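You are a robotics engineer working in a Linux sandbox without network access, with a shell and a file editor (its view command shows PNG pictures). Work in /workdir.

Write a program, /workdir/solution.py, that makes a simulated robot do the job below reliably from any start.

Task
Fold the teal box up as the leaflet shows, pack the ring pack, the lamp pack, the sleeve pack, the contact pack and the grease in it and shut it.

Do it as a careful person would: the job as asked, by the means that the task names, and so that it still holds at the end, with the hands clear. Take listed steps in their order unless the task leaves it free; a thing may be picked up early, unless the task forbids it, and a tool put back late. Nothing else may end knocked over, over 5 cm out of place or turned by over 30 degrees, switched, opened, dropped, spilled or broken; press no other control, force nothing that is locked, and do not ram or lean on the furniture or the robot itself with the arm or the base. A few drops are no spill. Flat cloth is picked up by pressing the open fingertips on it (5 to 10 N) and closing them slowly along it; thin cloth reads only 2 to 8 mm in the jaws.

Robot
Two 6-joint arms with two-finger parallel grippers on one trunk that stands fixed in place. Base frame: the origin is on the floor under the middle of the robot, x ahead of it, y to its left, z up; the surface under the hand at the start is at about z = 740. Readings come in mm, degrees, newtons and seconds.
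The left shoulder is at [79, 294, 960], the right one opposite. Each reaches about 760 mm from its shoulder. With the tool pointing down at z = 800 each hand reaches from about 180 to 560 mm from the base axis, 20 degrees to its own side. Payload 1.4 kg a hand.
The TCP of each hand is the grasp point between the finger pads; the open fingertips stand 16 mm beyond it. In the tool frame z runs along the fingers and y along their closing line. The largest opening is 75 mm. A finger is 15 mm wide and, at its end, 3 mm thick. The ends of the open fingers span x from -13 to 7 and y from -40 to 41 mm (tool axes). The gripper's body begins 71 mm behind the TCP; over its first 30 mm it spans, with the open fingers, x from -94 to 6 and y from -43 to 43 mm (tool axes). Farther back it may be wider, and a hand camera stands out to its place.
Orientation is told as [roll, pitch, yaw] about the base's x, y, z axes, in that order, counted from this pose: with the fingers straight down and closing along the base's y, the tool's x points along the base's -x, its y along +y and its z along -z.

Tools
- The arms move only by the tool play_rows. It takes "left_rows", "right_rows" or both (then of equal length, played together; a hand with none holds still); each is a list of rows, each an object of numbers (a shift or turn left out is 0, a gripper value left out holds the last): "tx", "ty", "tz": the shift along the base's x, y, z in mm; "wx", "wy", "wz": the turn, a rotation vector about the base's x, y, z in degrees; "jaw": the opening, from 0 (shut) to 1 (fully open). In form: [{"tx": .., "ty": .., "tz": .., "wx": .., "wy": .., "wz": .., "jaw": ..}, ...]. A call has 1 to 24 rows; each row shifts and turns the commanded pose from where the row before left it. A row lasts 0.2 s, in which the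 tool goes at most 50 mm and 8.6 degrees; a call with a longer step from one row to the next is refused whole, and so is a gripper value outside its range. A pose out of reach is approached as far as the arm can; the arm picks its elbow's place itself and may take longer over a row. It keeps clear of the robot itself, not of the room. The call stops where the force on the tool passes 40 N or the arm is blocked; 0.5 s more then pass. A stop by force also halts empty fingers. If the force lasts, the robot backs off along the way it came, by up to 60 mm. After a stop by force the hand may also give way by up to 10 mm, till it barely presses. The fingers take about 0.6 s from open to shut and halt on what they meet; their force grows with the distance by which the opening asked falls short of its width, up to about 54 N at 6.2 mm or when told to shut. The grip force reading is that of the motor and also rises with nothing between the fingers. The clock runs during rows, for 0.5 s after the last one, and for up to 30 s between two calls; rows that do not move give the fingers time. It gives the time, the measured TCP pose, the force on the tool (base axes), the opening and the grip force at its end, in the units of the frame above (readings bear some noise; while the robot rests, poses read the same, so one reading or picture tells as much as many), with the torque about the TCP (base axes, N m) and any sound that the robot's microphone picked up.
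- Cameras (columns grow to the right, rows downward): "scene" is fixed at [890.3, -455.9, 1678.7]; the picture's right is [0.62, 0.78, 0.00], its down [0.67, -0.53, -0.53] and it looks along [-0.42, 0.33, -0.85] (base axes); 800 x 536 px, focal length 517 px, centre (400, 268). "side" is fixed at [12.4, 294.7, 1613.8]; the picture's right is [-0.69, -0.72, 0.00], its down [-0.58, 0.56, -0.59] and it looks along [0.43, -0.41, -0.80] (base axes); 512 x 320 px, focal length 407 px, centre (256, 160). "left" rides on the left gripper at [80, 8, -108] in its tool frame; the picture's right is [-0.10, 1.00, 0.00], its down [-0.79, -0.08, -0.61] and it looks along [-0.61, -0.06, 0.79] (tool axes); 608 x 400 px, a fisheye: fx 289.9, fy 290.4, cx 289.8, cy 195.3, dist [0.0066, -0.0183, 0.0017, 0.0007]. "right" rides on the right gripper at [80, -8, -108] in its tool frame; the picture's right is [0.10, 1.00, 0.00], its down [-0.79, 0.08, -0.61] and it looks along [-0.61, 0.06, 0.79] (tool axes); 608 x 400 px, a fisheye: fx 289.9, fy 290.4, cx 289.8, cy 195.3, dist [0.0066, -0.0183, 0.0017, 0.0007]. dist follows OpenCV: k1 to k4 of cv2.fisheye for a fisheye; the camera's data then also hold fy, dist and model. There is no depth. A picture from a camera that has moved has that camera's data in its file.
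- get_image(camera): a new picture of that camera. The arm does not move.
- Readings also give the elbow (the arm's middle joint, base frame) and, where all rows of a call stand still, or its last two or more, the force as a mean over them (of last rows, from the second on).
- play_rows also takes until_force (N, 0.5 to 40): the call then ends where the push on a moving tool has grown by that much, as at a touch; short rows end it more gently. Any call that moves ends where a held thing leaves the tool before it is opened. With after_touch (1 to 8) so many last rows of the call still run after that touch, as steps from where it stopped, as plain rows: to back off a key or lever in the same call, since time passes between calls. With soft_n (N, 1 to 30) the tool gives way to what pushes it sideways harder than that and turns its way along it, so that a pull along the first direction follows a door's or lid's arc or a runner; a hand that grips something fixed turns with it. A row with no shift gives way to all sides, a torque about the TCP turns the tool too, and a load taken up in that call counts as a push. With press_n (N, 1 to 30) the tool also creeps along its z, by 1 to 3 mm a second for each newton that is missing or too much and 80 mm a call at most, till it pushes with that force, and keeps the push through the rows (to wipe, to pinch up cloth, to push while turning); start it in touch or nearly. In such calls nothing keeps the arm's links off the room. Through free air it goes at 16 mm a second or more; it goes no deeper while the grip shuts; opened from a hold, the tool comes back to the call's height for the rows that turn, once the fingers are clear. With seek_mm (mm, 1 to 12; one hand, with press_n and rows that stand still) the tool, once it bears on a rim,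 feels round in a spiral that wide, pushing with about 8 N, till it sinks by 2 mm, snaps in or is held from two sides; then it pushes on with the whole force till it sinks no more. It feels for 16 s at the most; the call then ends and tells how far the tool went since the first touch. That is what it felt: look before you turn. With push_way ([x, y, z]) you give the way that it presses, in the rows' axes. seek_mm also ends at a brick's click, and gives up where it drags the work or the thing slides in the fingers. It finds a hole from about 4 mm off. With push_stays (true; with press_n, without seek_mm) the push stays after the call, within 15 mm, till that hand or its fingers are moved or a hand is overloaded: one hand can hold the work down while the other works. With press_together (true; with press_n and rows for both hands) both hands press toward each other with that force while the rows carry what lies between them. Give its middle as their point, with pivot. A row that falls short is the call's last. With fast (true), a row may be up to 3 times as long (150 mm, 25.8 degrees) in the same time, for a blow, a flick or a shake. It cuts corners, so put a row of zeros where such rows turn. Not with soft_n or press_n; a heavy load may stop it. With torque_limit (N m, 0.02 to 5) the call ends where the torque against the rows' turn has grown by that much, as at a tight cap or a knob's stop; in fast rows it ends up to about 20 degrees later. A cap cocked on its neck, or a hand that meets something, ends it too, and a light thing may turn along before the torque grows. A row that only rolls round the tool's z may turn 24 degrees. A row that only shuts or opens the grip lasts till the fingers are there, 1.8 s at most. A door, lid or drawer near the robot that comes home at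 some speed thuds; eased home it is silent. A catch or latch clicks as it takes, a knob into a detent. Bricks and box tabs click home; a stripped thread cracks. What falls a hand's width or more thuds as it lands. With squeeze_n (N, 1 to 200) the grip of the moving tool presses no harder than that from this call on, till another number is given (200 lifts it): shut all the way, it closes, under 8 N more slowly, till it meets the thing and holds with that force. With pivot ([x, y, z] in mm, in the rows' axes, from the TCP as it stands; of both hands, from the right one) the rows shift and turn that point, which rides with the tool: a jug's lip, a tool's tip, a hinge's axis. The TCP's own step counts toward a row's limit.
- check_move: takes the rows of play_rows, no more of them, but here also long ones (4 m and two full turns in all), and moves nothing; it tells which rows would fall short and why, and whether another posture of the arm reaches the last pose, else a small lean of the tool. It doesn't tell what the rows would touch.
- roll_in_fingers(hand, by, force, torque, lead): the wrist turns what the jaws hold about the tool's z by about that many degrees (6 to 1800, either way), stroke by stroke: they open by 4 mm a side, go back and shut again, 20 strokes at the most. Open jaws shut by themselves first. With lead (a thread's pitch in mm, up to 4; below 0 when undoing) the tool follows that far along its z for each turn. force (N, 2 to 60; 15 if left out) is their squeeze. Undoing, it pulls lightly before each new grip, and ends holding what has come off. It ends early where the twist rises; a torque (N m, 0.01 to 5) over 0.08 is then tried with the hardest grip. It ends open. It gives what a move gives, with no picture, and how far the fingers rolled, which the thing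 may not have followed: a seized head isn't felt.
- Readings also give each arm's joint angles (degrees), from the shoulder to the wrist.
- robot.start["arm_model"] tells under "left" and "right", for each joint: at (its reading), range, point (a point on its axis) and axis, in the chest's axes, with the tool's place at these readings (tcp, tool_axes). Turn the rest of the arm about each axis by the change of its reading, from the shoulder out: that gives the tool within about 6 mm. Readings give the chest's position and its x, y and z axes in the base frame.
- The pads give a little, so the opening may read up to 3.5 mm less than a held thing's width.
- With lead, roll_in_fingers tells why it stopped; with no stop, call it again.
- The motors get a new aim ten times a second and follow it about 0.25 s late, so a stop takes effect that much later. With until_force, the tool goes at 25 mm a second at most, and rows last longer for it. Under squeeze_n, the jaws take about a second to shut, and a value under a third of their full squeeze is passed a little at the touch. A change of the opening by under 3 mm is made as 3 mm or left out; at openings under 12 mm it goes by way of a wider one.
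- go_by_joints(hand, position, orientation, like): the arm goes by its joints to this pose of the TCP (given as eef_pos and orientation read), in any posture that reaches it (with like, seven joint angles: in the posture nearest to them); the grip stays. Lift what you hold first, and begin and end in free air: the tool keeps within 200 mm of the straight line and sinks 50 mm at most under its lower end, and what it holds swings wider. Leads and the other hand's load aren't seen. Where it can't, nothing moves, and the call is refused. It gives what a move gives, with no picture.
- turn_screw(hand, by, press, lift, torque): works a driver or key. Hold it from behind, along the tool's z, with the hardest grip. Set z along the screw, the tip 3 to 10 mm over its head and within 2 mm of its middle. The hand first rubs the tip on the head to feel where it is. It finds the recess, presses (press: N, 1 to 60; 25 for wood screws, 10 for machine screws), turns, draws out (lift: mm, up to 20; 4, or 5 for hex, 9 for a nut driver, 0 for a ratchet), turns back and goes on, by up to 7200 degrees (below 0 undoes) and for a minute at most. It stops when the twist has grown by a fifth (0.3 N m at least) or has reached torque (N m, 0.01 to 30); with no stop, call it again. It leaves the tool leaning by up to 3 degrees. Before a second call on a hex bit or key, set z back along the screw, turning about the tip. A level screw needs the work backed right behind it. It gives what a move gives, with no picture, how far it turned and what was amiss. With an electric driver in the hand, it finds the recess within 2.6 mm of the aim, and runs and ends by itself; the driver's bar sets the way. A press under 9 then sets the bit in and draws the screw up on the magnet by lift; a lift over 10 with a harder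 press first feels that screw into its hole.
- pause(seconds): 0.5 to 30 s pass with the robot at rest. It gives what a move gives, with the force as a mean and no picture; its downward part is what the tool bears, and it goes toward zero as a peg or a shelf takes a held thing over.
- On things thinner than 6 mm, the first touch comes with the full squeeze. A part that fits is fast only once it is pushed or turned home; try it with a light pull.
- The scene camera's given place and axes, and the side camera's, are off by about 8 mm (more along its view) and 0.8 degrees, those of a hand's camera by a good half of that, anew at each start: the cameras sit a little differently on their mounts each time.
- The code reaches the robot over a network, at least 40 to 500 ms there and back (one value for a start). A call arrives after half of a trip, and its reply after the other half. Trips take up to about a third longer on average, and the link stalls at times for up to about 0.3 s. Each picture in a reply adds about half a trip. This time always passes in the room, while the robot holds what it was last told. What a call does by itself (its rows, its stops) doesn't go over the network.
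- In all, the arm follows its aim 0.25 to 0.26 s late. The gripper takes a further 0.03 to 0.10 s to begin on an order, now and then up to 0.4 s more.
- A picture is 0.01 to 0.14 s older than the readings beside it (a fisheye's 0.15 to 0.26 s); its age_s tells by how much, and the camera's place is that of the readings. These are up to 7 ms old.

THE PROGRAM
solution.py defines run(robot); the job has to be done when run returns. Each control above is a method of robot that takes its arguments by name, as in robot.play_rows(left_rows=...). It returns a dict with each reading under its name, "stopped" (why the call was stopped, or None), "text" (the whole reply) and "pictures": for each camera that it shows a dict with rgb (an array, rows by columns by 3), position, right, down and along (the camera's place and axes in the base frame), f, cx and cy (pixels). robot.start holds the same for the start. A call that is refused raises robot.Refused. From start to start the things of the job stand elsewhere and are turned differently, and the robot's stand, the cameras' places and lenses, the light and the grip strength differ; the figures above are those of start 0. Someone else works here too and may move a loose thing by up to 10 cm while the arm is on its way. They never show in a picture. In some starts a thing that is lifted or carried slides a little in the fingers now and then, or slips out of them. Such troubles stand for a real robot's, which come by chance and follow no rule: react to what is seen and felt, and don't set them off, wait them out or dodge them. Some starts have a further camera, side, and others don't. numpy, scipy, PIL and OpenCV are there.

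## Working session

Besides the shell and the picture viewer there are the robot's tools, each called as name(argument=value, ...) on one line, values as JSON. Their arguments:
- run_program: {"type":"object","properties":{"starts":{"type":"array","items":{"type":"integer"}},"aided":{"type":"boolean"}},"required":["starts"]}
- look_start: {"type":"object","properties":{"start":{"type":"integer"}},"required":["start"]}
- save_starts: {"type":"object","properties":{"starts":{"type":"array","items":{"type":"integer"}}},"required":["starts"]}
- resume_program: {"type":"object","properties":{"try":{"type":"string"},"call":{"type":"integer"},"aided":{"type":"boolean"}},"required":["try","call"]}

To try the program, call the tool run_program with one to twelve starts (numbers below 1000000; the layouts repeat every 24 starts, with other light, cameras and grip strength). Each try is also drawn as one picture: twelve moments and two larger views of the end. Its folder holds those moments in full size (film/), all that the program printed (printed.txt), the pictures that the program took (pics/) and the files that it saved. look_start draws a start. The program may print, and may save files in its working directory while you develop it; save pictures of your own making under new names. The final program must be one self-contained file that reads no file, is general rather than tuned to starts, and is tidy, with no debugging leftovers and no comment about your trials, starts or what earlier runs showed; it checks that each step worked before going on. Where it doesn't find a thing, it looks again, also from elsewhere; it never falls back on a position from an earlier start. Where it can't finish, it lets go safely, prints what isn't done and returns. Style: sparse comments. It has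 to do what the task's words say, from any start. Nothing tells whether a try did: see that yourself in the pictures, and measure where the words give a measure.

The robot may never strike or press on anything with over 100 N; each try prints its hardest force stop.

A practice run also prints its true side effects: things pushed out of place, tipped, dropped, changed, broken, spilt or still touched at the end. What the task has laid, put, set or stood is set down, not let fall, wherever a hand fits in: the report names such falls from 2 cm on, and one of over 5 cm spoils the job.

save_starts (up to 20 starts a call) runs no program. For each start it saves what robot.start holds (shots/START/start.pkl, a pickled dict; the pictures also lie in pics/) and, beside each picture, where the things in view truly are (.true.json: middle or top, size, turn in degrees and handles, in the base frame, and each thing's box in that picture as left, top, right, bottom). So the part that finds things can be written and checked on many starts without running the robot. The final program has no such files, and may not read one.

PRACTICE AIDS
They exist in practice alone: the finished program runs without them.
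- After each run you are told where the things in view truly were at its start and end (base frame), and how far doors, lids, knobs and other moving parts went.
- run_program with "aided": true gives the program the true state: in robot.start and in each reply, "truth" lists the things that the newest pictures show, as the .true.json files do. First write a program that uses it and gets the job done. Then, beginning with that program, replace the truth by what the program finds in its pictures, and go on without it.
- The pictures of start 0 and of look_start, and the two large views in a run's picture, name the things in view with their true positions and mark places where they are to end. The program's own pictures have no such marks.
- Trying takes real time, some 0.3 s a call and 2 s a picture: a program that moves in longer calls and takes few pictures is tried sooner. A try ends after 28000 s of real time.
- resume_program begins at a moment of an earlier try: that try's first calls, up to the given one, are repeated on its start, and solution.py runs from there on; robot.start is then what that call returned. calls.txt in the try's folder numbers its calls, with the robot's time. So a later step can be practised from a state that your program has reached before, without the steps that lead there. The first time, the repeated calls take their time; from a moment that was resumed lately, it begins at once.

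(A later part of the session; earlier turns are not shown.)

run_program(starts=[361,364,366,367,370,374,375,376,377,379,381,382], aided=true)

```text
start 361: the program ran to its end; ended at 888 s after 435 calls; force stops 0; side effects: none; picture: runs/083_start361/film.png
truly, at the start (base frame, mm): teal box middle [492.0, -326.0, 741.0], turned -158.0 degrees; ring pack middle [490.0, 82.0, 750.0], turned -93.0 degrees; teal box inside top [493.0, -327.0, 743.0], turned -158.0 degrees; lamp pack middle [319.0, -60.0, 751.0], turned 20.0 degrees; sleeve pack middle [294.0, -198.0, 750.0], turned 125.0 degrees; contact pack middle [575.0, -65.0, 749.0], turned 103.0 degrees; grease middle [383.0, 18.0, 750.0], turned 76.0 degrees; teal box right front ear middle [331.0, -271.0, 741.0], turned to -0.0 degrees (shut 90.0, open 0.0); teal box right side middle [374.0, -375.0, 741.0], turned to 0.0 degrees (shut 90.0, open 0.0); green patch lead middle [287.0, 190.0, 743.0]; teal box front wall middle [449.0, -221.0, 741.0], turned to -0.0 degrees (shut 90.0, open 0.0); teal box wall top middle [438.0, -194.0, 741.0], turned to -0.0 degrees (shut 90.0, open 0.0); green patch plug middle [405.0, 156.0, 745.0], turned -78.0 degrees; teal box inner wall middle [426.0, -166.0, 741.0], turned to -0.0 degrees (shut 90.0, open 0.0); teal box right back ear middle [417.0, -479.0, 741.0], turned to 0.0 degrees (shut 90.0, open 0.0); green patch plug middle [382.0, 268.0, 745.0], turned -78.0 degrees
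truly, at the end (base frame, mm): teal box middle [403.0, -24.0, 741.0], turned -151.0 degrees; teal box inside top [404.0, -26.0, 743.0], turned -151.0 degrees; lamp pack middle [388.0, 4.0, 754.0], turned -60.0 degrees; sleeve pack middle [438.0, 31.0, 753.0], turned 118.0 degrees; grease middle [381.0, -78.0, 754.0], turned -167.0 degrees; blue patch plug middle [374.0, 314.0, 746.0], turned -78.0 degrees; green patch plug middle [382.0, 268.0, 745.0], turned -78.0 degrees; blue patch lead middle [255.0, 347.0, 743.0]; green patch lead middle [287.0, 190.0, 743.0]; blue patch plug middle [351.0, 425.0, 746.0], turned -78.0 degrees; green patch plug middle [405.0, 156.0, 745.0], turned -78.0 degrees; purple patch plug middle [341.0, 470.0, 746.0], turned -78.0 degrees; teal box wall top middle [362.0, 49.0, 795.0], turned to 86.2 degrees (shut 90.0, open 0.0); teal box left front ear middle [426.0, 84.0, 768.0], turned to 89.6 degrees (shut 90.0, open 0.0); teal box front wall middle [361.0, 52.0, 768.0], turned to 89.5 degrees (shut 90.0, open 0.0); teal box inner wall middle [364.0, 46.0, 769.0], turned to 93.0 degrees (shut 90.0, open 0.0)
truly, parts that move: teal box right front ear turns from 90 (shut) to 0 (open) degrees: -0 at the start, -28 to 139.8 on the way, 89.6 at the end; teal box right side turns from 90 (shut) to 0 (open) degrees: 0 at the start, -0.3 to 148.1 on the way, 89.7 at the end; teal box front wall turns from 90 (shut) to 0 (open) degrees: -0 at the start, -0.3 to 90.6 on the way, 89.5 at the end; teal box wall top turns from 90 (shut) to 0 (open) degrees: -0 at the start, -0.2 to 97.4 on the way, 86.2 at the end; teal box inner wall turns from 90 (shut) to 0 (open) degrees: -0 at the start, -0 to 109.6 on the way, 93 at the end; teal box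 right back ear turns from 90 (shut) to 0 (open) degrees: 0 at the start, -27.5 to 172 on the way, 94.2 at the end; teal box back wall turns from 90 (shut) to 0 (open) degrees: -0 at the start, -2.7 to 90.6 on the way, 90.5 at the end; teal box right lid wing turns from 90 (shut) to 0 (open) degrees: 0 at the start, 0 to 172 on the way, 97.4 at the end

start 364: the program ran to its end; ended at 790 s after 398 calls; force stops 0; side effects: none; picture: runs/083_start364/film.png
truly, at the start (base frame, mm): teal box middle [544.0, -224.0, 741.0], turned 170.0 degrees; ring pack middle [470.0, 199.0, 750.0], turned -7.0 degrees; teal box inside top [544.0, -226.0, 743.0], turned 170.0 degrees; lamp pack middle [321.0, 186.0, 751.0], turned -155.0 degrees; sleeve pack middle [352.0, 17.0, 750.0], turned -120.0 degrees; contact pack middle [481.0, 57.0, 749.0], turned 138.0 degrees; grease middle [588.0, 247.0, 750.0], turned 46.0 degrees; teal box right front ear middle [438.0, -90.0, 741.0], turned to -0.0 degrees (shut 90.0, open 0.0); teal box right side middle [418.0, -201.0, 741.0], turned to 0.0 degrees (shut 90.0, open 0.0); green patch plug middle [440.0, 333.0, 745.0], turned -78.0 degrees; green patch lead middle [323.0, 367.0, 743.0]; teal box right back ear middle [398.0, -312.0, 741.0], turned to 0.0 degrees (shut 90.0, open 0.0); teal box inner wall middle [574.0, -54.0, 741.0], turned to -0.0 degrees (shut 90.0, open 0.0); teal box wall top middle [569.0, -83.0, 741.0], turned to -0.0 degrees (shut 90.0, open 0.0); teal box front wall middle [564.0, -112.0, 741.0], turned to -0.0 degrees (shut 90.0, open 0.0); green patch plug middle [417.0, 445.0, 745.0], turned -78.0 degrees
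truly, at the end (base frame, mm): teal box middle [410.0, -28.0, 741.0], turned -151.0 degrees; lamp pack middle [392.0, 4.0, 754.0], turned 120.0 degrees; sleeve pack middle [444.0, 31.0, 753.0], turned 120.0 degrees; contact pack middle [343.0, -23.0, 752.0], turned 119.0 degrees; grease middle [396.0, -91.0, 754.0], turned 25.0 degrees; green patch lead middle [323.0, 367.0, 743.0]; green patch plug middle [440.0, 333.0, 745.0], turned -78.0 degrees; green patch plug middle [417.0, 445.0, 745.0], turned -78.0 degrees; blue patch plug middle [410.0, 490.0, 746.0], turned -78.0 degrees; teal box wall top middle [369.0, 45.0, 795.0], turned to 82.1 degrees (shut 90.0, open 0.0); teal box left front ear middle [433.0, 80.0, 768.0], turned to 89.6 degrees (shut 90.0, open 0.0); blue patch lead middle [290.0, 524.0, 743.0]; teal box front wall middle [368.0, 48.0, 768.0], turned to 89.5 degrees (shut 90.0, open 0.0); teal box inner wall middle [371.0, 42.0, 769.0], turned to 97.0 degrees (shut 90.0, open 0.0); teal box lid flap middle [373.0, 38.0, 771.0], turned to 87.2 degrees (shut 90.0, open 0.0); teal box right back ear middle [386.0, -135.0, 768.0], turned to 92.6 degrees (shut 90.0, open 0.0)
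truly, parts that move: teal box right front ear turns from 90 (shut) to 0 (open) degrees: -0 at the start, -28.6 to 138.6 on the way, 89.6 at the end; teal box right side turns from 90 (shut) to 0 (open) degrees: 0 at the start, -0.1 to 148.3 on the way, 89.7 at the end; teal box right back ear turns from 90 (shut) to 0 (open) degrees: 0 at the start, -27.9 to 172 on the way, 92.6 at the end; teal box inner wall turns from 90 (shut) to 0 (open) degrees: -0 at the start, -0 to 109.2 on the way, 97 at the end; teal box wall top turns from 90 (shut) to 0 (open) degrees: -0 at the start, -0.1 to 97.4 on the way, 82.1 at the end; teal box front wall turns from 90 (shut) to 0 (open) degrees: -0 at the start, -0.4 to 90.5 on the way, 89.5 at the end; teal box right lid wing turns from 90 (shut) to 0 (open) degrees: 0 at the start, 0 to 172 on the way, 98.6 at the end; teal box back wall turns from 90 (shut) to 0 (open) degrees: -0 at the start, -2.6 to 90.6 on the way, 90.4 at the end

start 366: the program ran to its end; ended at 784 s after 439 calls; force stops 0; side effects: none; picture: runs/083_start366/film.png
truly, at the start (base frame, mm): teal box middle [528.0, -286.0, 741.0], turned 162.0 degrees; ring pack middle [369.0, -65.0, 750.0], turned 51.0 degrees; teal box inside top [528.0, -287.0, 743.0], turned 162.0 degrees; lamp pack middle [593.0, -9.0, 751.0], turned -178.0 degrees; sleeve pack middle [512.0, 82.0, 750.0], turned -125.0 degrees; contact pack middle [311.0, 108.0, 749.0], turned 90.0 degrees; grease middle [466.0, -10.0, 750.0], turned 24.0 degrees; teal box right side middle [406.0, -246.0, 741.0], turned to 0.0 degrees (shut 90.0, open 0.0); teal box right front ear middle [441.0, -139.0, 741.0], turned to -0.0 degrees (shut 90.0, open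 0.0); teal box right back ear middle [372.0, -354.0, 741.0], turned to 0.0 degrees (shut 90.0, open 0.0); green patch lead middle [323.0, 226.0, 743.0]; teal box front wall middle [563.0, -178.0, 741.0], turned to -0.0 degrees (shut 90.0, open 0.0); teal box wall top middle [572.0, -149.0, 741.0], turned to -0.0 degrees (shut 90.0, open 0.0); green patch plug middle [440.0, 192.0, 745.0], turned -78.0 degrees; teal box inner wall middle [581.0, -121.0, 741.0], turned to -0.0 degrees (shut 90.0, open 0.0); teal box back wall middle [494.0, -393.0, 741.0], turned to -0.0 degrees (shut 90.0, open 0.0)
truly, at the end (base frame, mm): teal box middle [415.0, -22.0, 741.0], turned -148.0 degrees; ring pack middle [478.0, -23.0, 753.0], turned -57.0 degrees; teal box inside top [416.0, -23.0, 743.0], turned -148.0 degrees; lamp pack middle [400.0, 3.0, 754.0], turned 123.0 degrees; sleeve pack middle [445.0, 37.0, 753.0], turned 123.0 degrees; contact pack middle [350.0, -26.0, 752.0], turned 123.0 degrees; grease middle [398.0, -78.0, 754.0], turned 156.0 degrees; green patch lead middle [323.0, 226.0, 743.0]; green patch plug middle [417.0, 304.0, 745.0], turned -78.0 degrees; blue patch plug middle [410.0, 349.0, 746.0], turned -78.0 degrees; blue patch lead middle [290.0, 383.0, 743.0]; green patch plug middle [440.0, 192.0, 745.0], turned -78.0 degrees; blue patch plug middle [387.0, 461.0, 746.0], turned -78.0 degrees; teal box left front ear middle [433.0, 87.0, 768.0], turned to 89.6 degrees (shut 90.0, open 0.0); teal box wall top middle [371.0, 49.0, 795.0], turned to 83.9 degrees (shut 90.0, open 0.0); teal box front wall middle [369.0, 52.0, 768.0], turned to 89.5 degrees (shut 90.0, open 0.0)
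truly, parts that move: teal box right side turns from 90 (shut) to 0 (open) degrees: 0 at the start, -0.1 to 147.9 on the way, 89.8 at the end; teal box right front ear turns from 90 (shut) to 0 (open) degrees: -0 at the start, -27.8 to 141.6 on the way, 89.6 at the end; teal box right back ear turns from 90 (shut) to 0 (open) degrees: 0 at the start, -27.2 to 172 on the way, 93.9 at the end; teal box front wall turns from 90 (shut) to 0 (open) degrees: -0 at the start, -0.3 to 90.5 on the way, 89.5 at the end; teal box wall top turns from 90 (shut) to 0 (open) degrees: -0 at the start, -0.5 to 97.9 on the way, 83.9 at the end; teal box inner wall turns from 90 (shut) to 0 (open) degrees: -0 at the start, -0.3 to 109.6 on the way, 95.3 at the end; teal box back wall turns from 90 (shut) to 0 (open) degrees: -0 at the start, -4.1 to 90.7 on the way, 90.6 at the end; teal box right lid wing turns from 90 (shut) to 0 (open) degrees: 0 at the start, 0 to 172 on the way, 99 at the end

start 367: the program ran to its end; ended at 856 s after 385 calls; force stops 0; side effects: none; picture: runs/083_start367/film.png
truly, at the start (base frame, mm): teal box middle [504.0, -145.0, 741.0], turned 171.0 degrees; ring pack middle [630.0, 179.0, 750.0], turned 137.0 degrees; teal box inside top [504.0, -147.0, 743.0], turned 171.0 degrees; lamp pack middle [548.0, 314.0, 751.0], turned -74.0 degrees; sleeve pack middle [408.0, 271.0, 750.0], turned -46.0 degrees; contact pack middle [353.0, 197.0, 749.0], turned -17.0 degrees; grease middle [313.0, 89.0, 750.0], turned -116.0 degrees; green patch plug middle [405.0, 369.0, 745.0], turned -78.0 degrees; green patch lead middle [287.0, 403.0, 743.0]; teal box right side middle [377.0, -125.0, 741.0], turned to 0.0 degrees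 (shut 90.0, open 0.0); teal box right front ear middle [395.0, -14.0, 741.0], turned to -0.0 degrees (shut 90.0, open 0.0); green patch plug middle [382.0, 480.0, 745.0], turned -78.0 degrees; teal box right back ear middle [360.0, -237.0, 741.0], turned to 0.0 degrees (shut 90.0, open 0.0); blue patch plug middle [374.0, 526.0, 746.0], turned -78.0 degrees; teal box inner wall middle [531.0, 26.0, 741.0], turned to -0.0 degrees (shut 90.0, open 0.0); teal box front wall middle [521.0, -33.0, 741.0], turned to -0.0 degrees (shut 90.0, open 0.0)
truly, at the end (base frame, mm): teal box middle [408.0, -31.0, 741.0], turned -151.0 degrees; ring pack middle [471.0, -41.0, 753.0], turned 120.0 degrees; lamp pack middle [392.0, -4.0, 754.0], turned 120.0 degrees; sleeve pack middle [441.0, 26.0, 753.0], turned -60.0 degrees; contact pack middle [342.0, -32.0, 752.0], turned -60.0 degrees; green patch plug middle [405.0, 369.0, 745.0], turned -78.0 degrees; green patch lead middle [287.0, 403.0, 743.0]; green patch plug middle [382.0, 480.0, 745.0], turned -78.0 degrees; teal box wall top middle [368.0, 41.0, 795.0], turned to 84.2 degrees (shut 90.0, open 0.0); teal box left front ear middle [431.0, 77.0, 768.0], turned to 89.6 degrees (shut 90.0, open 0.0); blue patch plug middle [374.0, 526.0, 746.0], turned -78.0 degrees; teal box front wall middle [366.0, 44.0, 768.0], turned to 89.5 degrees (shut 90.0, open 0.0); teal box inner wall middle [369.0, 38.0, 769.0], turned to 95.0 degrees (shut 90.0, open 0.0); teal box lid flap middle [372.0, 34.0, 769.0], turned to 86.6 degrees (shut 90.0, open 0.0); blue patch lead middle [255.0, 559.0, 743.0]; teal box right back ear middle [385.0, -139.0, 768.0], turned to 90.8 degrees (shut 90.0, open 0.0)
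truly, parts that move: teal box right side turns from 90 (shut) to 0 (open) degrees: 0 at the start, -0.1 to 147.8 on the way, 89.6 at the end; teal box right front ear turns from 90 (shut) to 0 (open) degrees: -0 at the start, -27.8 to 141.6 on the way, 89.6 at the end; teal box right back ear turns from 90 (shut) to 0 (open) degrees: 0 at the start, -26.8 to 172 on the way, 90.8 at the end; teal box inner wall turns from 90 (shut) to 0 (open) degrees: -0 at the start, -0 to 109.9 on the way, 95 at the end; teal box front wall turns from 90 (shut) to 0 (open) degrees: -0 at the start, -0.2 to 90.5 on the way, 89.5 at the end; teal box right lid wing turns from 90 (shut) to 0 (open) degrees: 0 at the start, 0 to 172 on the way, 100.1 at the end; teal box back wall turns from 90 (shut) to 0 (open) degrees: -0 at the start, -2.9 to 90.6 on the way, 89.4 at the end; teal box lid turns from 90 (shut) to 0 (open) degrees: 0 at the start, -2.5 to 93.2 on the way, 93.2 at the end

start 370: the program ran to its end; ended at 831 s after 438 calls; force stops 0; side effects: none; picture: runs/083_start370/film.png
truly, at the start (base frame, mm): teal box middle [486.0, -191.0, 741.0], turned -171.0 degrees; ring pack middle [522.0, 178.0, 750.0], turned -64.0 degrees; teal box inside top [487.0, -193.0, 743.0], turned -171.0 degrees; lamp pack middle [417.0, 151.0, 751.0], turned 20.0 degrees; sleeve pack middle [271.0, -4.0, 750.0], turned 23.0 degrees; contact pack middle [343.0, 77.0, 749.0], turned -116.0 degrees; grease middle [240.0, 95.0, 750.0], turned -71.0 degrees; teal box right front ear middle [343.0, -99.0, 741.0], turned to -0.0 degrees (shut 90.0, open 0.0); teal box right side middle [360.0, -210.0, 741.0], turned to 0.0 degrees (shut 90.0, open 0.0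); green patch plug middle [369.0, 333.0, 745.0], turned -78.0 degrees; teal box front wall middle [469.0, -79.0, 741.0], turned to -0.0 degrees (shut 90.0, open 0.0); teal box wall top middle [465.0, -49.0, 741.0], turned to -0.0 degrees (shut 90.0, open 0.0); teal box inner wall middle [461.0, -20.0, 741.0], turned to -0.0 degrees (shut 90.0, open 0.0); teal box right back ear middle [376.0, -321.0, 741.0], turned to 0.0 degrees (shut 90.0, open 0.0); green patch lead middle [252.0, 367.0, 743.0]; teal box back wall middle [503.0, -303.0, 741.0], turned to -0.0 degrees (shut 90.0, open 0.0)
truly, at the end (base frame, mm): teal box middle [409.0, -27.0, 741.0], turned -150.0 degrees; teal box inside top [410.0, -28.0, 743.0], turned -150.0 degrees; sleeve pack middle [441.0, 37.0, 753.0], turned 119.0 degrees; contact pack middle [346.0, -24.0, 752.0], turned 120.0 degrees; grease middle [393.0, -84.0, 754.0], turned -50.0 degrees; green patch plug middle [369.0, 333.0, 745.0], turned -78.0 degrees; green patch lead middle [252.0, 367.0, 743.0]; teal box left front ear middle [431.0, 82.0, 768.0], turned to 89.6 degrees (shut 90.0, open 0.0); teal box wall top middle [368.0, 46.0, 795.0], turned to 84.8 degrees (shut 90.0, open 0.0); teal box front wall middle [366.0, 49.0, 768.0], turned to 89.5 degrees (shut 90.0, open 0.0); teal box inner wall middle [370.0, 42.0, 769.0], turned to 94.4 degrees (shut 90.0, open 0.0); teal box lid flap middle [372.0, 39.0, 770.0], turned to 86.8 degrees (shut 90.0, open 0.0); teal box right front ear middle [305.0, 10.0, 768.0], turned to 89.6 degrees (shut 90.0, open 0.0); teal box right back ear middle [388.0, -134.0, 768.0], turned to 91.2 degrees (shut 90.0, open 0.0); teal box left side middle [498.0, 24.0, 768.0], turned to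 89.6 degrees (shut 90.0, open 0.0); teal box left lid wing middle [493.0, 16.0, 773.0], turned to 99.6 degrees (shut 90.0, open 0.0)
truly, parts that move: teal box right front ear turns from 90 (shut) to 0 (open) degrees: -0 at the start, -29.3 to 137.3 on the way, 89.6 at the end; teal box right side turns from 90 (shut) to 0 (open) degrees: 0 at the start, 0 to 148.5 on the way, 89.6 at the end; teal box front wall turns from 90 (shut) to 0 (open) degrees: -0 at the start, -0.2 to 90.6 on the way, 89.5 at the end; teal box wall top turns from 90 (shut) to 0 (open) degrees: -0 at the start, -0.2 to 97.7 on the way, 84.8 at the end; teal box inner wall turns from 90 (shut) to 0 (open) degrees: -0 at the start, -0 to 110.2 on the way, 94.4 at the end; teal box right back ear turns from 90 (shut) to 0 (open) degrees: 0 at the start, -28.3 to 172 on the way, 91.2 at the end; teal box back wall turns from 90 (shut) to 0 (open) degrees: -0 at the start, -2.7 to 89.6 on the way, 89.5 at the end; teal box right lid wing turns from 90 (shut) to 0 (open) degrees: 0 at the start, 0 to 171.8 on the way, 96.2 at the end

start 374: the program ran to its end; ended at 768 s after 419 calls; force stops 0; side effects: none; picture: runs/083_start374/film.png
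truly, at the start (base frame, mm): teal box middle [517.0, -199.0, 741.0], turned 176.0 degrees; ring pack middle [683.0, 53.0, 750.0], turned 177.0 degrees; teal box inside top [517.0, -200.0, 743.0], turned 176.0 degrees; lamp pack middle [401.0, -9.0, 753.0], turned 179.0 degrees; sleeve pack middle [557.0, 163.0, 750.0], turned 120.0 degrees; contact pack middle [461.0, 76.0, 749.0], turned 48.0 degrees; grease middle [344.0, 97.0, 750.0], turned 171.0 degrees; blue patch lead middle [290.0, 453.0, 743.0]; teal box right side middle [389.0, -190.0, 741.0], turned to 0.0 degrees (shut 90.0, open 0.0); blue patch plug middle [387.0, 531.0, 746.0], turned -78.0 degrees; blue patch plug middle [410.0, 420.0, 746.0], turned -78.0 degrees; teal box right front ear middle [397.0, -77.0, 741.0], turned to 0.0 degrees (shut 90.0, open 0.0); purple patch plug middle [376.0, 576.0, 746.0], turned -78.0 degrees; green patch lead middle [323.0, 297.0, 743.0]; green patch plug middle [417.0, 374.0, 745.0], turned -78.0 degrees; teal box right back ear middle [382.0, -302.0, 741.0], turned to 0.0 degrees (shut 90.0, open 0.0)
truly, at the end (base frame, mm): teal box middle [408.0, -36.0, 741.0], turned -148.0 degrees; ring pack middle [472.0, -47.0, 753.0], turned 125.0 degrees; teal box inside top [409.0, -37.0, 743.0], turned -148.0 degrees; lamp pack middle [391.0, -15.0, 754.0], turned 123.0 degrees; sleeve pack middle [437.0, 20.0, 753.0], turned 121.0 degrees; contact pack middle [343.0, -42.0, 752.0], turned -58.0 degrees; grease middle [387.0, -91.0, 754.0], turned -31.0 degrees; green patch lead middle [323.0, 297.0, 743.0]; green patch plug middle [440.0, 263.0, 745.0], turned -78.0 degrees; green patch plug middle [417.0, 374.0, 745.0], turned -78.0 degrees; blue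 patch plug middle [410.0, 420.0, 746.0], turned -78.0 degrees; blue patch lead middle [290.0, 453.0, 743.0]; teal box left front ear middle [426.0, 73.0, 768.0], turned to 89.6 degrees (shut 90.0, open 0.0); teal box wall top middle [364.0, 36.0, 795.0], turned to 82.4 degrees (shut 90.0, open 0.0); blue patch plug middle [387.0, 531.0, 746.0], turned -78.0 degrees; teal box front wall middle [362.0, 38.0, 768.0], turned to 89.5 degrees (shut 90.0, open 0.0)
truly, parts that move: teal box right side turns from 90 (shut) to 0 (open) degrees: 0 at the start, -0.1 to 148 on the way, 89.7 at the end; teal box right front ear turns from 90 (shut) to 0 (open) degrees: 0 at the start, -27.8 to 144.2 on the way, 89.6 at the end; teal box right back ear turns from 90 (shut) to 0 (open) degrees: 0 at the start, -27.1 to 172 on the way, 96 at the end; teal box right lid wing turns from 90 (shut) to 0 (open) degrees: 0 at the start, 0 to 172 on the way, 97.8 at the end; teal box back wall turns from 90 (shut) to 0 (open) degrees: -0 at the start, -2.5 to 38.8 on the way, 38.1 at the end; teal box lid turns from 90 (shut) to 0 (open) degrees: 0 at the start, -3.9 to 92.8 on the way, 92.8 at the end; teal box inner wall turns from 90 (shut) to 0 (open) degrees: 0 at the start, -0.1 to 110 on the way, 96.7 at the end; teal box left back ear turns from 90 (shut) to 0 (open) degrees: 0 at the start, -3 to 172 on the way, 91.7 at the end

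start 375: the program ran to its end; ended at 802 s after 400 calls; force stops 0; side effects: none; picture: runs/083_start375/film.png
truly, at the start (base frame, mm): teal box middle [499.0, -259.0, 741.0], turned -180.0 degrees; ring pack middle [597.0, -6.0, 750.0], turned 24.0 degrees; teal box inside top [499.0, -261.0, 743.0], turned -180.0 degrees; lamp pack middle [647.0, 90.0, 751.0], turned 167.0 degrees; sleeve pack middle [483.0, 88.0, 750.0], turned 42.0 degrees; contact pack middle [269.0, 0.0, 749.0], turned 45.0 degrees; grease middle [314.0, 134.0, 750.0], turned 101.0 degrees; green patch plug middle [405.0, 227.0, 745.0], turned -78.0 degrees; green patch lead middle [287.0, 261.0, 743.0]; teal box right front ear middle [370.0, -147.0, 741.0], turned to -0.0 degrees (shut 90.0, open 0.0); teal box right side middle [371.0, -260.0, 741.0], turned to 0.0 degrees (shut 90.0, open 0.0); teal box inner wall middle [498.0, -86.0, 741.0], turned to -0.0 degrees (shut 90.0, open 0.0); green patch plug middle [382.0, 339.0, 745.0], turned -78.0 degrees; teal box wall top middle [498.0, -116.0, 741.0], turned to -0.0 degrees (shut 90.0, open 0.0); teal box front wall middle [498.0, -146.0, 741.0], turned to -0.0 degrees (shut 90.0, open 0.0); blue patch plug middle [374.0, 384.0, 746.0], turned -78.0 degrees
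truly, at the end (base frame, mm): teal box middle [403.0, -31.0, 741.0], turned -152.0 degrees; ring pack middle [465.0, -42.0, 753.0], turned -60.0 degrees; teal box inside top [404.0, -32.0, 743.0], turned -152.0 degrees; lamp pack middle [389.0, -6.0, 754.0], turned 118.0 degrees; sleeve pack middle [436.0, 25.0, 753.0], turned -62.0 degrees; contact pack middle [337.0, -29.0, 752.0], turned -63.0 degrees; green patch plug middle [382.0, 339.0, 745.0], turned -78.0 degrees; green patch lead middle [287.0, 261.0, 743.0]; blue patch plug middle [374.0, 384.0, 746.0], turned -78.0 degrees; green patch plug middle [405.0, 227.0, 745.0], turned -78.0 degrees; blue patch lead middle [255.0, 418.0, 743.0]; blue patch plug middle [351.0, 496.0, 746.0], turned -78.0 degrees; teal box wall top middle [364.0, 43.0, 795.0], turned to 84.9 degrees (shut 90.0, open 0.0); teal box left front ear middle [428.0, 77.0, 768.0], turned to 89.6 degrees (shut 90.0, open 0.0); teal box front wall middle [362.0, 46.0, 768.0], turned to 89.5 degrees (shut 90.0, open 0.0); teal box inner wall middle [366.0, 40.0, 769.0], turned to 94.3 degrees (shut 90.0, open 0.0)
truly, parts that move: teal box right front ear turns from 90 (shut) to 0 (open) degrees: -0 at the start, -28.2 to 140.6 on the way, 89.6 at the end; teal box right side turns from 90 (shut) to 0 (open) degrees: 0 at the start, -0.1 to 148.5 on the way, 89.6 at the end; teal box inner wall turns from 90 (shut) to 0 (open) degrees: -0 at the start, -0.3 to 109.8 on the way, 94.3 at the end; teal box wall top turns from 90 (shut) to 0 (open) degrees: -0 at the start, -0.5 to 97.5 on the way, 84.9 at the end; teal box front wall turns from 90 (shut) to 0 (open) degrees: -0 at the start, -0.1 to 90.5 on the way, 89.5 at the end; teal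 box right back ear turns from 90 (shut) to 0 (open) degrees: 0 at the start, -27.8 to 172 on the way, 90.2 at the end; teal box right lid wing turns from 90 (shut) to 0 (open) degrees: 0 at the start, 0 to 170.6 on the way, 95.7 at the end; teal box back wall turns from 90 (shut) to 0 (open) degrees: -0 at the start, -2.7 to 90.6 on the way, 89.9 at the end

start 376: the program ran to its end; ended at 713 s after 381 calls; force stops 0; side effects: none; picture: runs/083_start376/film.png
truly, at the start (base frame, mm): teal box middle [479.0, -214.0, 741.0], turned 169.0 degrees; ring pack middle [473.0, 182.0, 750.0], turned -50.0 degrees; teal box inside top [479.0, -215.0, 743.0], turned 169.0 degrees; lamp pack middle [343.0, 200.0, 751.0], turned -26.0 degrees; sleeve pack middle [560.0, 153.0, 750.0], turned 24.0 degrees; contact pack middle [283.0, -18.0, 749.0], turned 116.0 degrees; grease middle [332.0, 84.0, 750.0], turned 159.0 degrees; blue patch plug middle [339.0, 490.0, 746.0], turned -78.0 degrees; green patch plug middle [346.0, 445.0, 745.0], turned -78.0 degrees; blue patch plug middle [316.0, 602.0, 746.0], turned -78.0 degrees; blue patch lead middle [220.0, 524.0, 743.0]; purple patch plug middle [305.0, 647.0, 746.0], turned -78.0 degrees; teal box right side middle [353.0, -189.0, 741.0], turned to 0.0 degrees (shut 90.0, open 0.0); teal box right front ear middle [375.0, -79.0, 741.0], turned to -0.0 degrees (shut 90.0, open 0.0); green patch lead middle [252.0, 367.0, 743.0]; green patch plug middle [369.0, 333.0, 745.0], turned -78.0 degrees
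truly, at the end (base frame, mm): teal box middle [412.0, -33.0, 741.0], turned -151.0 degrees; ring pack middle [475.0, -41.0, 753.0], turned -60.0 degrees; teal box inside top [413.0, -34.0, 743.0], turned -151.0 degrees; lamp pack middle [397.0, -5.0, 754.0], turned -61.0 degrees; sleeve pack middle [449.0, 26.0, 753.0], turned -61.0 degrees; contact pack middle [348.0, -30.0, 752.0], turned 120.0 degrees; grease middle [397.0, -88.0, 754.0], turned -55.0 degrees; green patch plug middle [369.0, 333.0, 745.0], turned -78.0 degrees; green patch lead middle [252.0, 367.0, 743.0]; green patch plug middle [346.0, 445.0, 745.0], turned -78.0 degrees; blue patch plug middle [339.0, 490.0, 746.0], turned -78.0 degrees; teal box wall top middle [371.0, 40.0, 795.0], turned to 84.1 degrees (shut 90.0, open 0.0); teal box left front ear middle [434.0, 75.0, 768.0], turned to 89.6 degrees (shut 90.0, open 0.0); teal box front wall middle [370.0, 43.0, 768.0], turned to 89.5 degrees (shut 90.0, open 0.0); teal box inner wall middle [373.0, 36.0, 769.0], turned to 95.0 degrees (shut 90.0, open 0.0); teal box lid flap middle [375.0, 33.0, 769.0], turned to 86.4 degrees (shut 90.0, open 0.0)
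truly, parts that move: teal box right side turns from 90 (shut) to 0 (open) degrees: 0 at the start, -0.1 to 145.7 on the way, 89.6 at the end; teal box right front ear turns from 90 (shut) to 0 (open) degrees: -0 at the start, -22 to 137.7 on the way, 89.6 at the end; teal box right back ear turns from 90 (shut) to 0 (open) degrees: 0 at the start, -20.7 to 172 on the way, 93.7 at the end; teal box right lid wing turns from 90 (shut) to 0 (open) degrees: 0 at the start, 0 to 172 on the way, 97.2 at the end; teal box back wall turns from 90 (shut) to 0 (open) degrees: -0 at the start, -3 to 90.6 on the way, 89.3 at the end; teal box lid turns from 90 (shut) to 0 (open) degrees: 0 at the start, -0.8 to 93.4 on the way, 93.4 at the end; teal box lid flap turns from 90 (shut) to 0 (open) degrees: 0 at the start, 0 to 131.7 on the way, 86.4 at the end; teal box inner wall turns from 90 (shut) to 0 (open) degrees: -0 at the start, -0 to 109.9 on the way, 95 at the end

start 377: the program ran to its end; ended at 861 s after 444 calls; force stops 0; side effects: none; picture: runs/083_start377/film.png
truly, at the start (base frame, mm): teal box middle [562.0, -289.0, 741.0], turned 170.0 degrees; ring pack middle [604.0, 41.0, 750.0], turned 50.0 degrees; teal box inside top [561.0, -291.0, 743.0], turned 170.0 degrees; lamp pack middle [318.0, -111.0, 751.0], turned -146.0 degrees; sleeve pack middle [528.0, 67.0, 750.0], turned -143.0 degrees; contact pack middle [410.0, -40.0, 749.0], turned -86.0 degrees; grease middle [426.0, 112.0, 750.0], turned 102.0 degrees; teal box right side middle [435.0, -267.0, 741.0], turned to 0.0 degrees (shut 90.0, open 0.0); teal box right back ear middle [417.0, -378.0, 741.0], turned to 0.0 degrees (shut 90.0, open 0.0); teal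 box right front ear middle [454.0, -157.0, 741.0], turned to -0.0 degrees (shut 90.0, open 0.0); blue patch lead middle [255.0, 418.0, 743.0]; blue patch plug middle [351.0, 496.0, 746.0], turned -78.0 degrees; blue patch plug middle [374.0, 384.0, 746.0], turned -78.0 degrees; purple patch plug middle [341.0, 541.0, 746.0], turned -78.0 degrees; green patch plug middle [382.0, 339.0, 745.0], turned -78.0 degrees; green patch lead middle [287.0, 261.0, 743.0]
truly, at the end (base frame, mm): teal box middle [401.0, -36.0, 741.0], turned -152.0 degrees; ring pack middle [466.0, -46.0, 753.0], turned -59.0 degrees; teal box inside top [402.0, -38.0, 743.0], turned -152.0 degrees; lamp pack middle [386.0, -9.0, 754.0], turned 119.0 degrees; sleeve pack middle [434.0, 23.0, 753.0], turned 118.0 degrees; contact pack middle [336.0, -33.0, 752.0], turned -61.0 degrees; grease middle [381.0, -96.0, 754.0], turned 141.0 degrees; green patch lead middle [287.0, 261.0, 743.0]; green patch plug middle [382.0, 339.0, 745.0], turned -78.0 degrees; blue patch plug middle [374.0, 384.0, 746.0], turned -78.0 degrees; green patch plug middle [405.0, 227.0, 745.0], turned -78.0 degrees; blue patch lead middle [255.0, 418.0, 743.0]; teal box left front ear middle [425.0, 71.0, 768.0], turned to 89.6 degrees (shut 90.0, open 0.0); teal box wall top middle [361.0, 37.0, 795.0], turned to 85.6 degrees (shut 90.0, open 0.0); teal box front wall middle [360.0, 40.0, 768.0], turned to 89.5 degrees (shut 90.0, open 0.0); teal box inner wall middle [363.0, 34.0, 769.0], turned to 93.6 degrees (shut 90.0, open 0.0)
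truly, parts that move: teal box right side turns from 90 (shut) to 0 (open) degrees: 0 at the start, 0 to 147.6 on the way, 89.6 at the end; teal box right back ear turns from 90 (shut) to 0 (open) degrees: 0 at the start, -26.1 to 172 on the way, 94.2 at the end; teal box right front ear turns from 90 (shut) to 0 (open) degrees: -0 at the start, -27.1 to 137.5 on the way, 89.6 at the end; teal box right lid wing turns from 90 (shut) to 0 (open) degrees: 0 at the start, 0 to 172 on the way, 99.5 at the end; teal box back wall turns from 90 (shut) to 0 (open) degrees: -0 at the start, -6.8 to 90.6 on the way, 89.6 at the end; teal box lid turns from 90 (shut) to 0 (open) degrees: 0 at the start, -0.1 to 93.4 on the way, 93.4 at the end; teal box lid flap turns from 90 (shut) to 0 (open) degrees: 0 at the start, 0 to 132.8 on the way, 86.5 at the end; teal box left back ear turns from 90 (shut) to 0 (open) degrees: 0 at the start, -3 to 172 on the way, 93.9 at the end

start 379: the program ran to its end; ended at 758 s after 321 calls; force stops 0; side effects: none; picture: runs/083_start379/film.png
truly, at the start (base frame, mm): teal box middle [499.0, -243.0, 741.0], turned -171.0 degrees; ring pack middle [547.0, 10.0, 750.0], turned -5.0 degrees; teal box inside top [499.0, -245.0, 743.0], turned -171.0 degrees; lamp pack middle [668.0, 81.0, 751.0], turned -96.0 degrees; sleeve pack middle [580.0, 156.0, 750.0], turned -138.0 degrees; contact pack middle [395.0, -5.0, 749.0], turned -141.0 degrees; grease middle [442.0, 129.0, 750.0], turned -89.0 degrees; teal box right front ear middle [355.0, -153.0, 741.0], turned to -0.0 degrees (shut 90.0, open 0.0); green patch plug middle [405.0, 227.0, 745.0], turned -78.0 degrees; teal box right side middle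 [373.0, -264.0, 741.0], turned to 0.0 degrees (shut 90.0, open 0.0); green patch lead middle [287.0, 261.0, 743.0]; teal box front wall middle [481.0, -132.0, 741.0], turned to -0.0 degrees (shut 90.0, open 0.0); teal box wall top middle [476.0, -102.0, 741.0], turned to -0.0 degrees (shut 90.0, open 0.0); green patch plug middle [382.0, 339.0, 745.0], turned -78.0 degrees; teal box inner wall middle [472.0, -73.0, 741.0], turned to -0.0 degrees (shut 90.0, open 0.0); teal box right back ear middle [391.0, -375.0, 741.0], turned to 0.0 degrees (shut 90.0, open 0.0)
truly, at the end (base frame, mm): teal box middle [444.0, -53.0, 742.0], turned -173.0 degrees; ring pack middle [363.0, 166.0, 750.0], turned -24.0 degrees; teal box inside top [444.0, -55.0, 743.0], turned -173.0 degrees; lamp pack middle [668.0, 81.0, 751.0], turned -96.0 degrees; sleeve pack middle [580.0, 156.0, 750.0], turned -138.0 degrees; contact pack middle [278.0, 112.0, 749.0], turned 103.0 degrees; grease middle [503.0, 120.0, 751.0], turned -32.0 degrees; green patch lead middle [287.0, 261.0, 743.0]; green patch plug middle [382.0, 339.0, 745.0], turned -78.0 degrees; blue patch plug middle [374.0, 384.0, 746.0], turned -78.0 degrees; green patch plug middle [405.0, 227.0, 745.0], turned -78.0 degrees; teal box right lid wing middle [379.0, -288.0, 763.0], turned to 98.0 degrees (shut 90.0, open 0.0); blue patch lead middle [255.0, 418.0, 743.0]; teal box lid flap middle [483.0, -361.0, 764.0], turned to 68.8 degrees (shut 90.0, open 0.0); blue patch plug middle [351.0, 496.0, 746.0], turned -78.0 degrees; teal box lid middle [472.0, -273.0, 742.0], turned to 0.6 degrees (shut 90.0, open 0.0)
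truly, parts that move: teal box right front ear turns from 90 (shut) to 0 (open) degrees: -0 at the start, -23.8 to 138.3 on the way, 89.6 at the end; teal box right side turns from 90 (shut) to 0 (open) degrees: 0 at the start, 0 to 146.5 on the way, 88.8 at the end; teal box front wall turns from 90 (shut) to 0 (open) degrees: -0 at the start, -0 to 90.5 on the way, 89.5 at the end; teal box wall top turns from 90 (shut) to 0 (open) degrees: -0 at the start, -0.2 to 97.4 on the way, 81.6 at the end; teal box inner wall turns from 90 (shut) to 0 (open) degrees: -0 at the start, -0 to 109.6 on the way, 97.5 at the end; teal box right back ear turns from 90 (shut) to 0 (open) degrees: 0 at the start, -23 to 172 on the way, 95 at the end; teal box right lid wing turns from 90 (shut) to 0 (open) degrees: 0 at the start, 0 to 172 on the way, 98 at the end; teal box back wall turns from 90 (shut) to 0 (open) degrees: -0 at the start, -6.6 to 3.6 on the way, -0 at the end

start 381: the program ran to its end; ended at 819 s after 451 calls; force stops 0; side effects: none; picture: runs/083_start381/film.png
truly, at the start (base frame, mm): teal box middle [517.0, -223.0, 741.0], turned 166.0 degrees; ring pack middle [328.0, -60.0, 750.0], turned -41.0 degrees; teal box inside top [516.0, -225.0, 743.0], turned 166.0 degrees; lamp pack middle [426.0, 131.0, 751.0], turned 132.0 degrees; sleeve pack middle [291.0, 95.0, 750.0], turned -56.0 degrees; contact pack middle [551.0, 87.0, 749.0], turned -39.0 degrees; grease middle [355.0, 29.0, 750.0], turned -178.0 degrees; teal box right side middle [393.0, -192.0, 741.0], turned to 0.0 degrees (shut 90.0, open 0.0); teal box right back ear middle [365.0, -301.0, 741.0], turned to 0.0 degrees (shut 90.0, open 0.0); teal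 box right front ear middle [421.0, -83.0, 741.0], turned to -0.0 degrees (shut 90.0, open 0.0); green patch plug middle [405.0, 227.0, 745.0], turned -78.0 degrees; green patch lead middle [287.0, 261.0, 743.0]; teal box back wall middle [489.0, -333.0, 741.0], turned to -0.0 degrees (shut 90.0, open 0.0); teal box right lid wing middle [347.0, -412.0, 741.0], turned to 0.0 degrees (shut 90.0, open 0.0); teal box front wall middle [545.0, -114.0, 741.0], turned to -0.0 degrees (shut 90.0, open 0.0); teal box wall top middle [552.0, -85.0, 741.0], turned to -0.0 degrees (shut 90.0, open 0.0)
truly, at the end (base frame, mm): teal box middle [412.0, -26.0, 741.0], turned -150.0 degrees; ring pack middle [473.0, -35.0, 753.0], turned -60.0 degrees; teal box inside top [413.0, -28.0, 743.0], turned -150.0 degrees; lamp pack middle [398.0, 0.0, 754.0], turned 121.0 degrees; sleeve pack middle [444.0, 31.0, 753.0], turned -60.0 degrees; contact pack middle [348.0, -30.0, 752.0], turned -60.0 degrees; grease middle [395.0, -84.0, 754.0], turned -110.0 degrees; green patch plug middle [382.0, 339.0, 745.0], turned -78.0 degrees; green patch lead middle [287.0, 261.0, 743.0]; blue patch plug middle [374.0, 384.0, 746.0], turned -78.0 degrees; green patch plug middle [405.0, 227.0, 745.0], turned -78.0 degrees; blue patch lead middle [255.0, 418.0, 743.0]; teal box wall top middle [371.0, 46.0, 795.0], turned to 80.1 degrees (shut 90.0, open 0.0); teal box left front ear middle [434.0, 82.0, 768.0], turned to 89.6 degrees (shut 90.0, open 0.0); teal box front wall middle [370.0, 49.0, 768.0], turned to 89.6 degrees (shut 90.0, open 0.0); teal box inner wall middle [373.0, 43.0, 770.0], turned to 99.0 degrees (shut 90.0, open 0.0)
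truly, parts that move: teal box right side turns from 90 (shut) to 0 (open) degrees: 0 at the start, -0.1 to 145.4 on the way, 89.7 at the end; teal box right back ear turns from 90 (shut) to 0 (open) degrees: 0 at the start, -19.9 to 172 on the way, 93.5 at the end; teal box right front ear turns from 90 (shut) to 0 (open) degrees: -0 at the start, -21 to 137.5 on the way, 89.6 at the end; teal box back wall turns from 90 (shut) to 0 (open) degrees: -0 at the start, -2.6 to 90.1 on the way, 90.1 at the end; teal box right lid wing turns from 90 (shut) to 0 (open) degrees: 0 at the start, 0 to 172 on the way, 98.7 at the end; teal box front wall turns from 90 (shut) to 0 (open) degrees: -0 at the start, -0.3 to 90.5 on the way, 89.6 at the end; teal box wall top turns from 90 (shut) to 0 (open) degrees: -0 at the start, -0.1 to 97 on the way, 80.1 at the end; teal box lid turns from 90 (shut) to 0 (open) degrees: 0 at the start, -0.9 to 93 on the way, 93 at the end

start 382: the program ran to its end; ended at 691 s after 385 calls; force stops 0; side effects: none; picture: runs/083_start382/film.png
truly, at the start (base frame, mm): teal box middle [514.0, -161.0, 741.0], turned 175.0 degrees; ring pack middle [541.0, 224.0, 750.0], turned 53.0 degrees; teal box inside top [514.0, -162.0, 743.0], turned 175.0 degrees; lamp pack middle [420.0, 229.0, 751.0], turned 116.0 degrees; sleeve pack middle [346.0, 43.0, 750.0], turned 21.0 degrees; contact pack middle [543.0, 108.0, 749.0], turned -44.0 degrees; grease middle [313.0, 160.0, 750.0], turned 113.0 degrees; green patch plug middle [405.0, 369.0, 745.0], turned -78.0 degrees; teal box right front ear middle [396.0, -38.0, 741.0], turned to -0.0 degrees (shut 90.0, open 0.0); teal box right side middle [386.0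, -150.0, 741.0], turned to 0.0 degrees (shut 90.0, open 0.0); green patch lead middle [287.0, 403.0, 743.0]; teal box inner wall middle [528.0, 11.0, 741.0], turned to -0.0 degrees (shut 90.0, open 0.0); teal box wall top middle [526.0, -18.0, 741.0], turned to -0.0 degrees (shut 90.0, open 0.0); teal box right back ear middle [377.0, -262.0, 741.0], turned to 0.0 degrees (shut 90.0, open 0.0); green patch plug middle [382.0, 480.0, 745.0], turned -78.0 degrees; teal box front wall middle [523.0, -48.0, 741.0], turned to -0.0 degrees (shut 90.0, open 0.0)
truly, at the end (base frame, mm): teal box middle [412.0, -28.0, 741.0], turned -148.0 degrees; ring pack middle [478.0, -34.0, 753.0], turned -57.0 degrees; teal box inside top [413.0, -30.0, 743.0], turned -148.0 degrees; lamp pack middle [398.0, -2.0, 754.0], turned 124.0 degrees; contact pack middle [348.0, -30.0, 752.0], turned -57.0 degrees; grease middle [398.0, -85.0, 754.0], turned 176.0 degrees; green patch plug middle [405.0, 369.0, 745.0], turned -78.0 degrees; green patch lead middle [287.0, 403.0, 743.0]; green patch plug middle [382.0, 480.0, 745.0], turned -78.0 degrees; teal box left front ear middle [429.0, 81.0, 768.0], turned to 89.6 degrees (shut 90.0, open 0.0); teal box wall top middle [368.0, 43.0, 795.0], turned to 85.2 degrees (shut 90.0, open 0.0); blue patch plug middle [374.0, 526.0, 746.0], turned -78.0 degrees; teal box front wall middle [366.0, 46.0, 768.0], turned to 89.5 degrees (shut 90.0, open 0.0); teal box inner wall middle [370.0, 40.0, 769.0], turned to 94.0 degrees (shut 90.0, open 0.0); teal box lid flap middle [372.0, 36.0, 771.0], turned to 87.3 degrees (shut 90.0, open 0.0); blue patch lead middle [255.0, 559.0, 743.0]
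truly, parts that move: teal box right front ear turns from 90 (shut) to 0 (open) degrees: -0 at the start, -27.8 to 138.6 on the way, 89.6 at the end; teal box right side turns from 90 (shut) to 0 (open) degrees: 0 at the start, 0 to 148 on the way, 89.7 at the end; teal box inner wall turns from 90 (shut) to 0 (open) degrees: -0 at the start, -0.4 to 110 on the way, 94 at the end; teal box wall top turns from 90 (shut) to 0 (open) degrees: -0 at the start, -0.6 to 97.7 on the way, 85.2 at the end; teal box right back ear turns from 90 (shut) to 0 (open) degrees: 0 at the start, -27.3 to 172 on the way, 93.5 at the end; teal box front wall turns from 90 (shut) to 0 (open) degrees: -0 at the start, -0 to 90.5 on the way, 89.5 at the end; teal box right lid wing turns from 90 (shut) to 0 (open) degrees: 0 at the start, 0 to 172 on the way, 99.1 at the end; teal box back wall turns from 90 (shut) to 0 (open) degrees: -0 at the start, -3.8 to 90.5 on the way, 90.5 at the end
```

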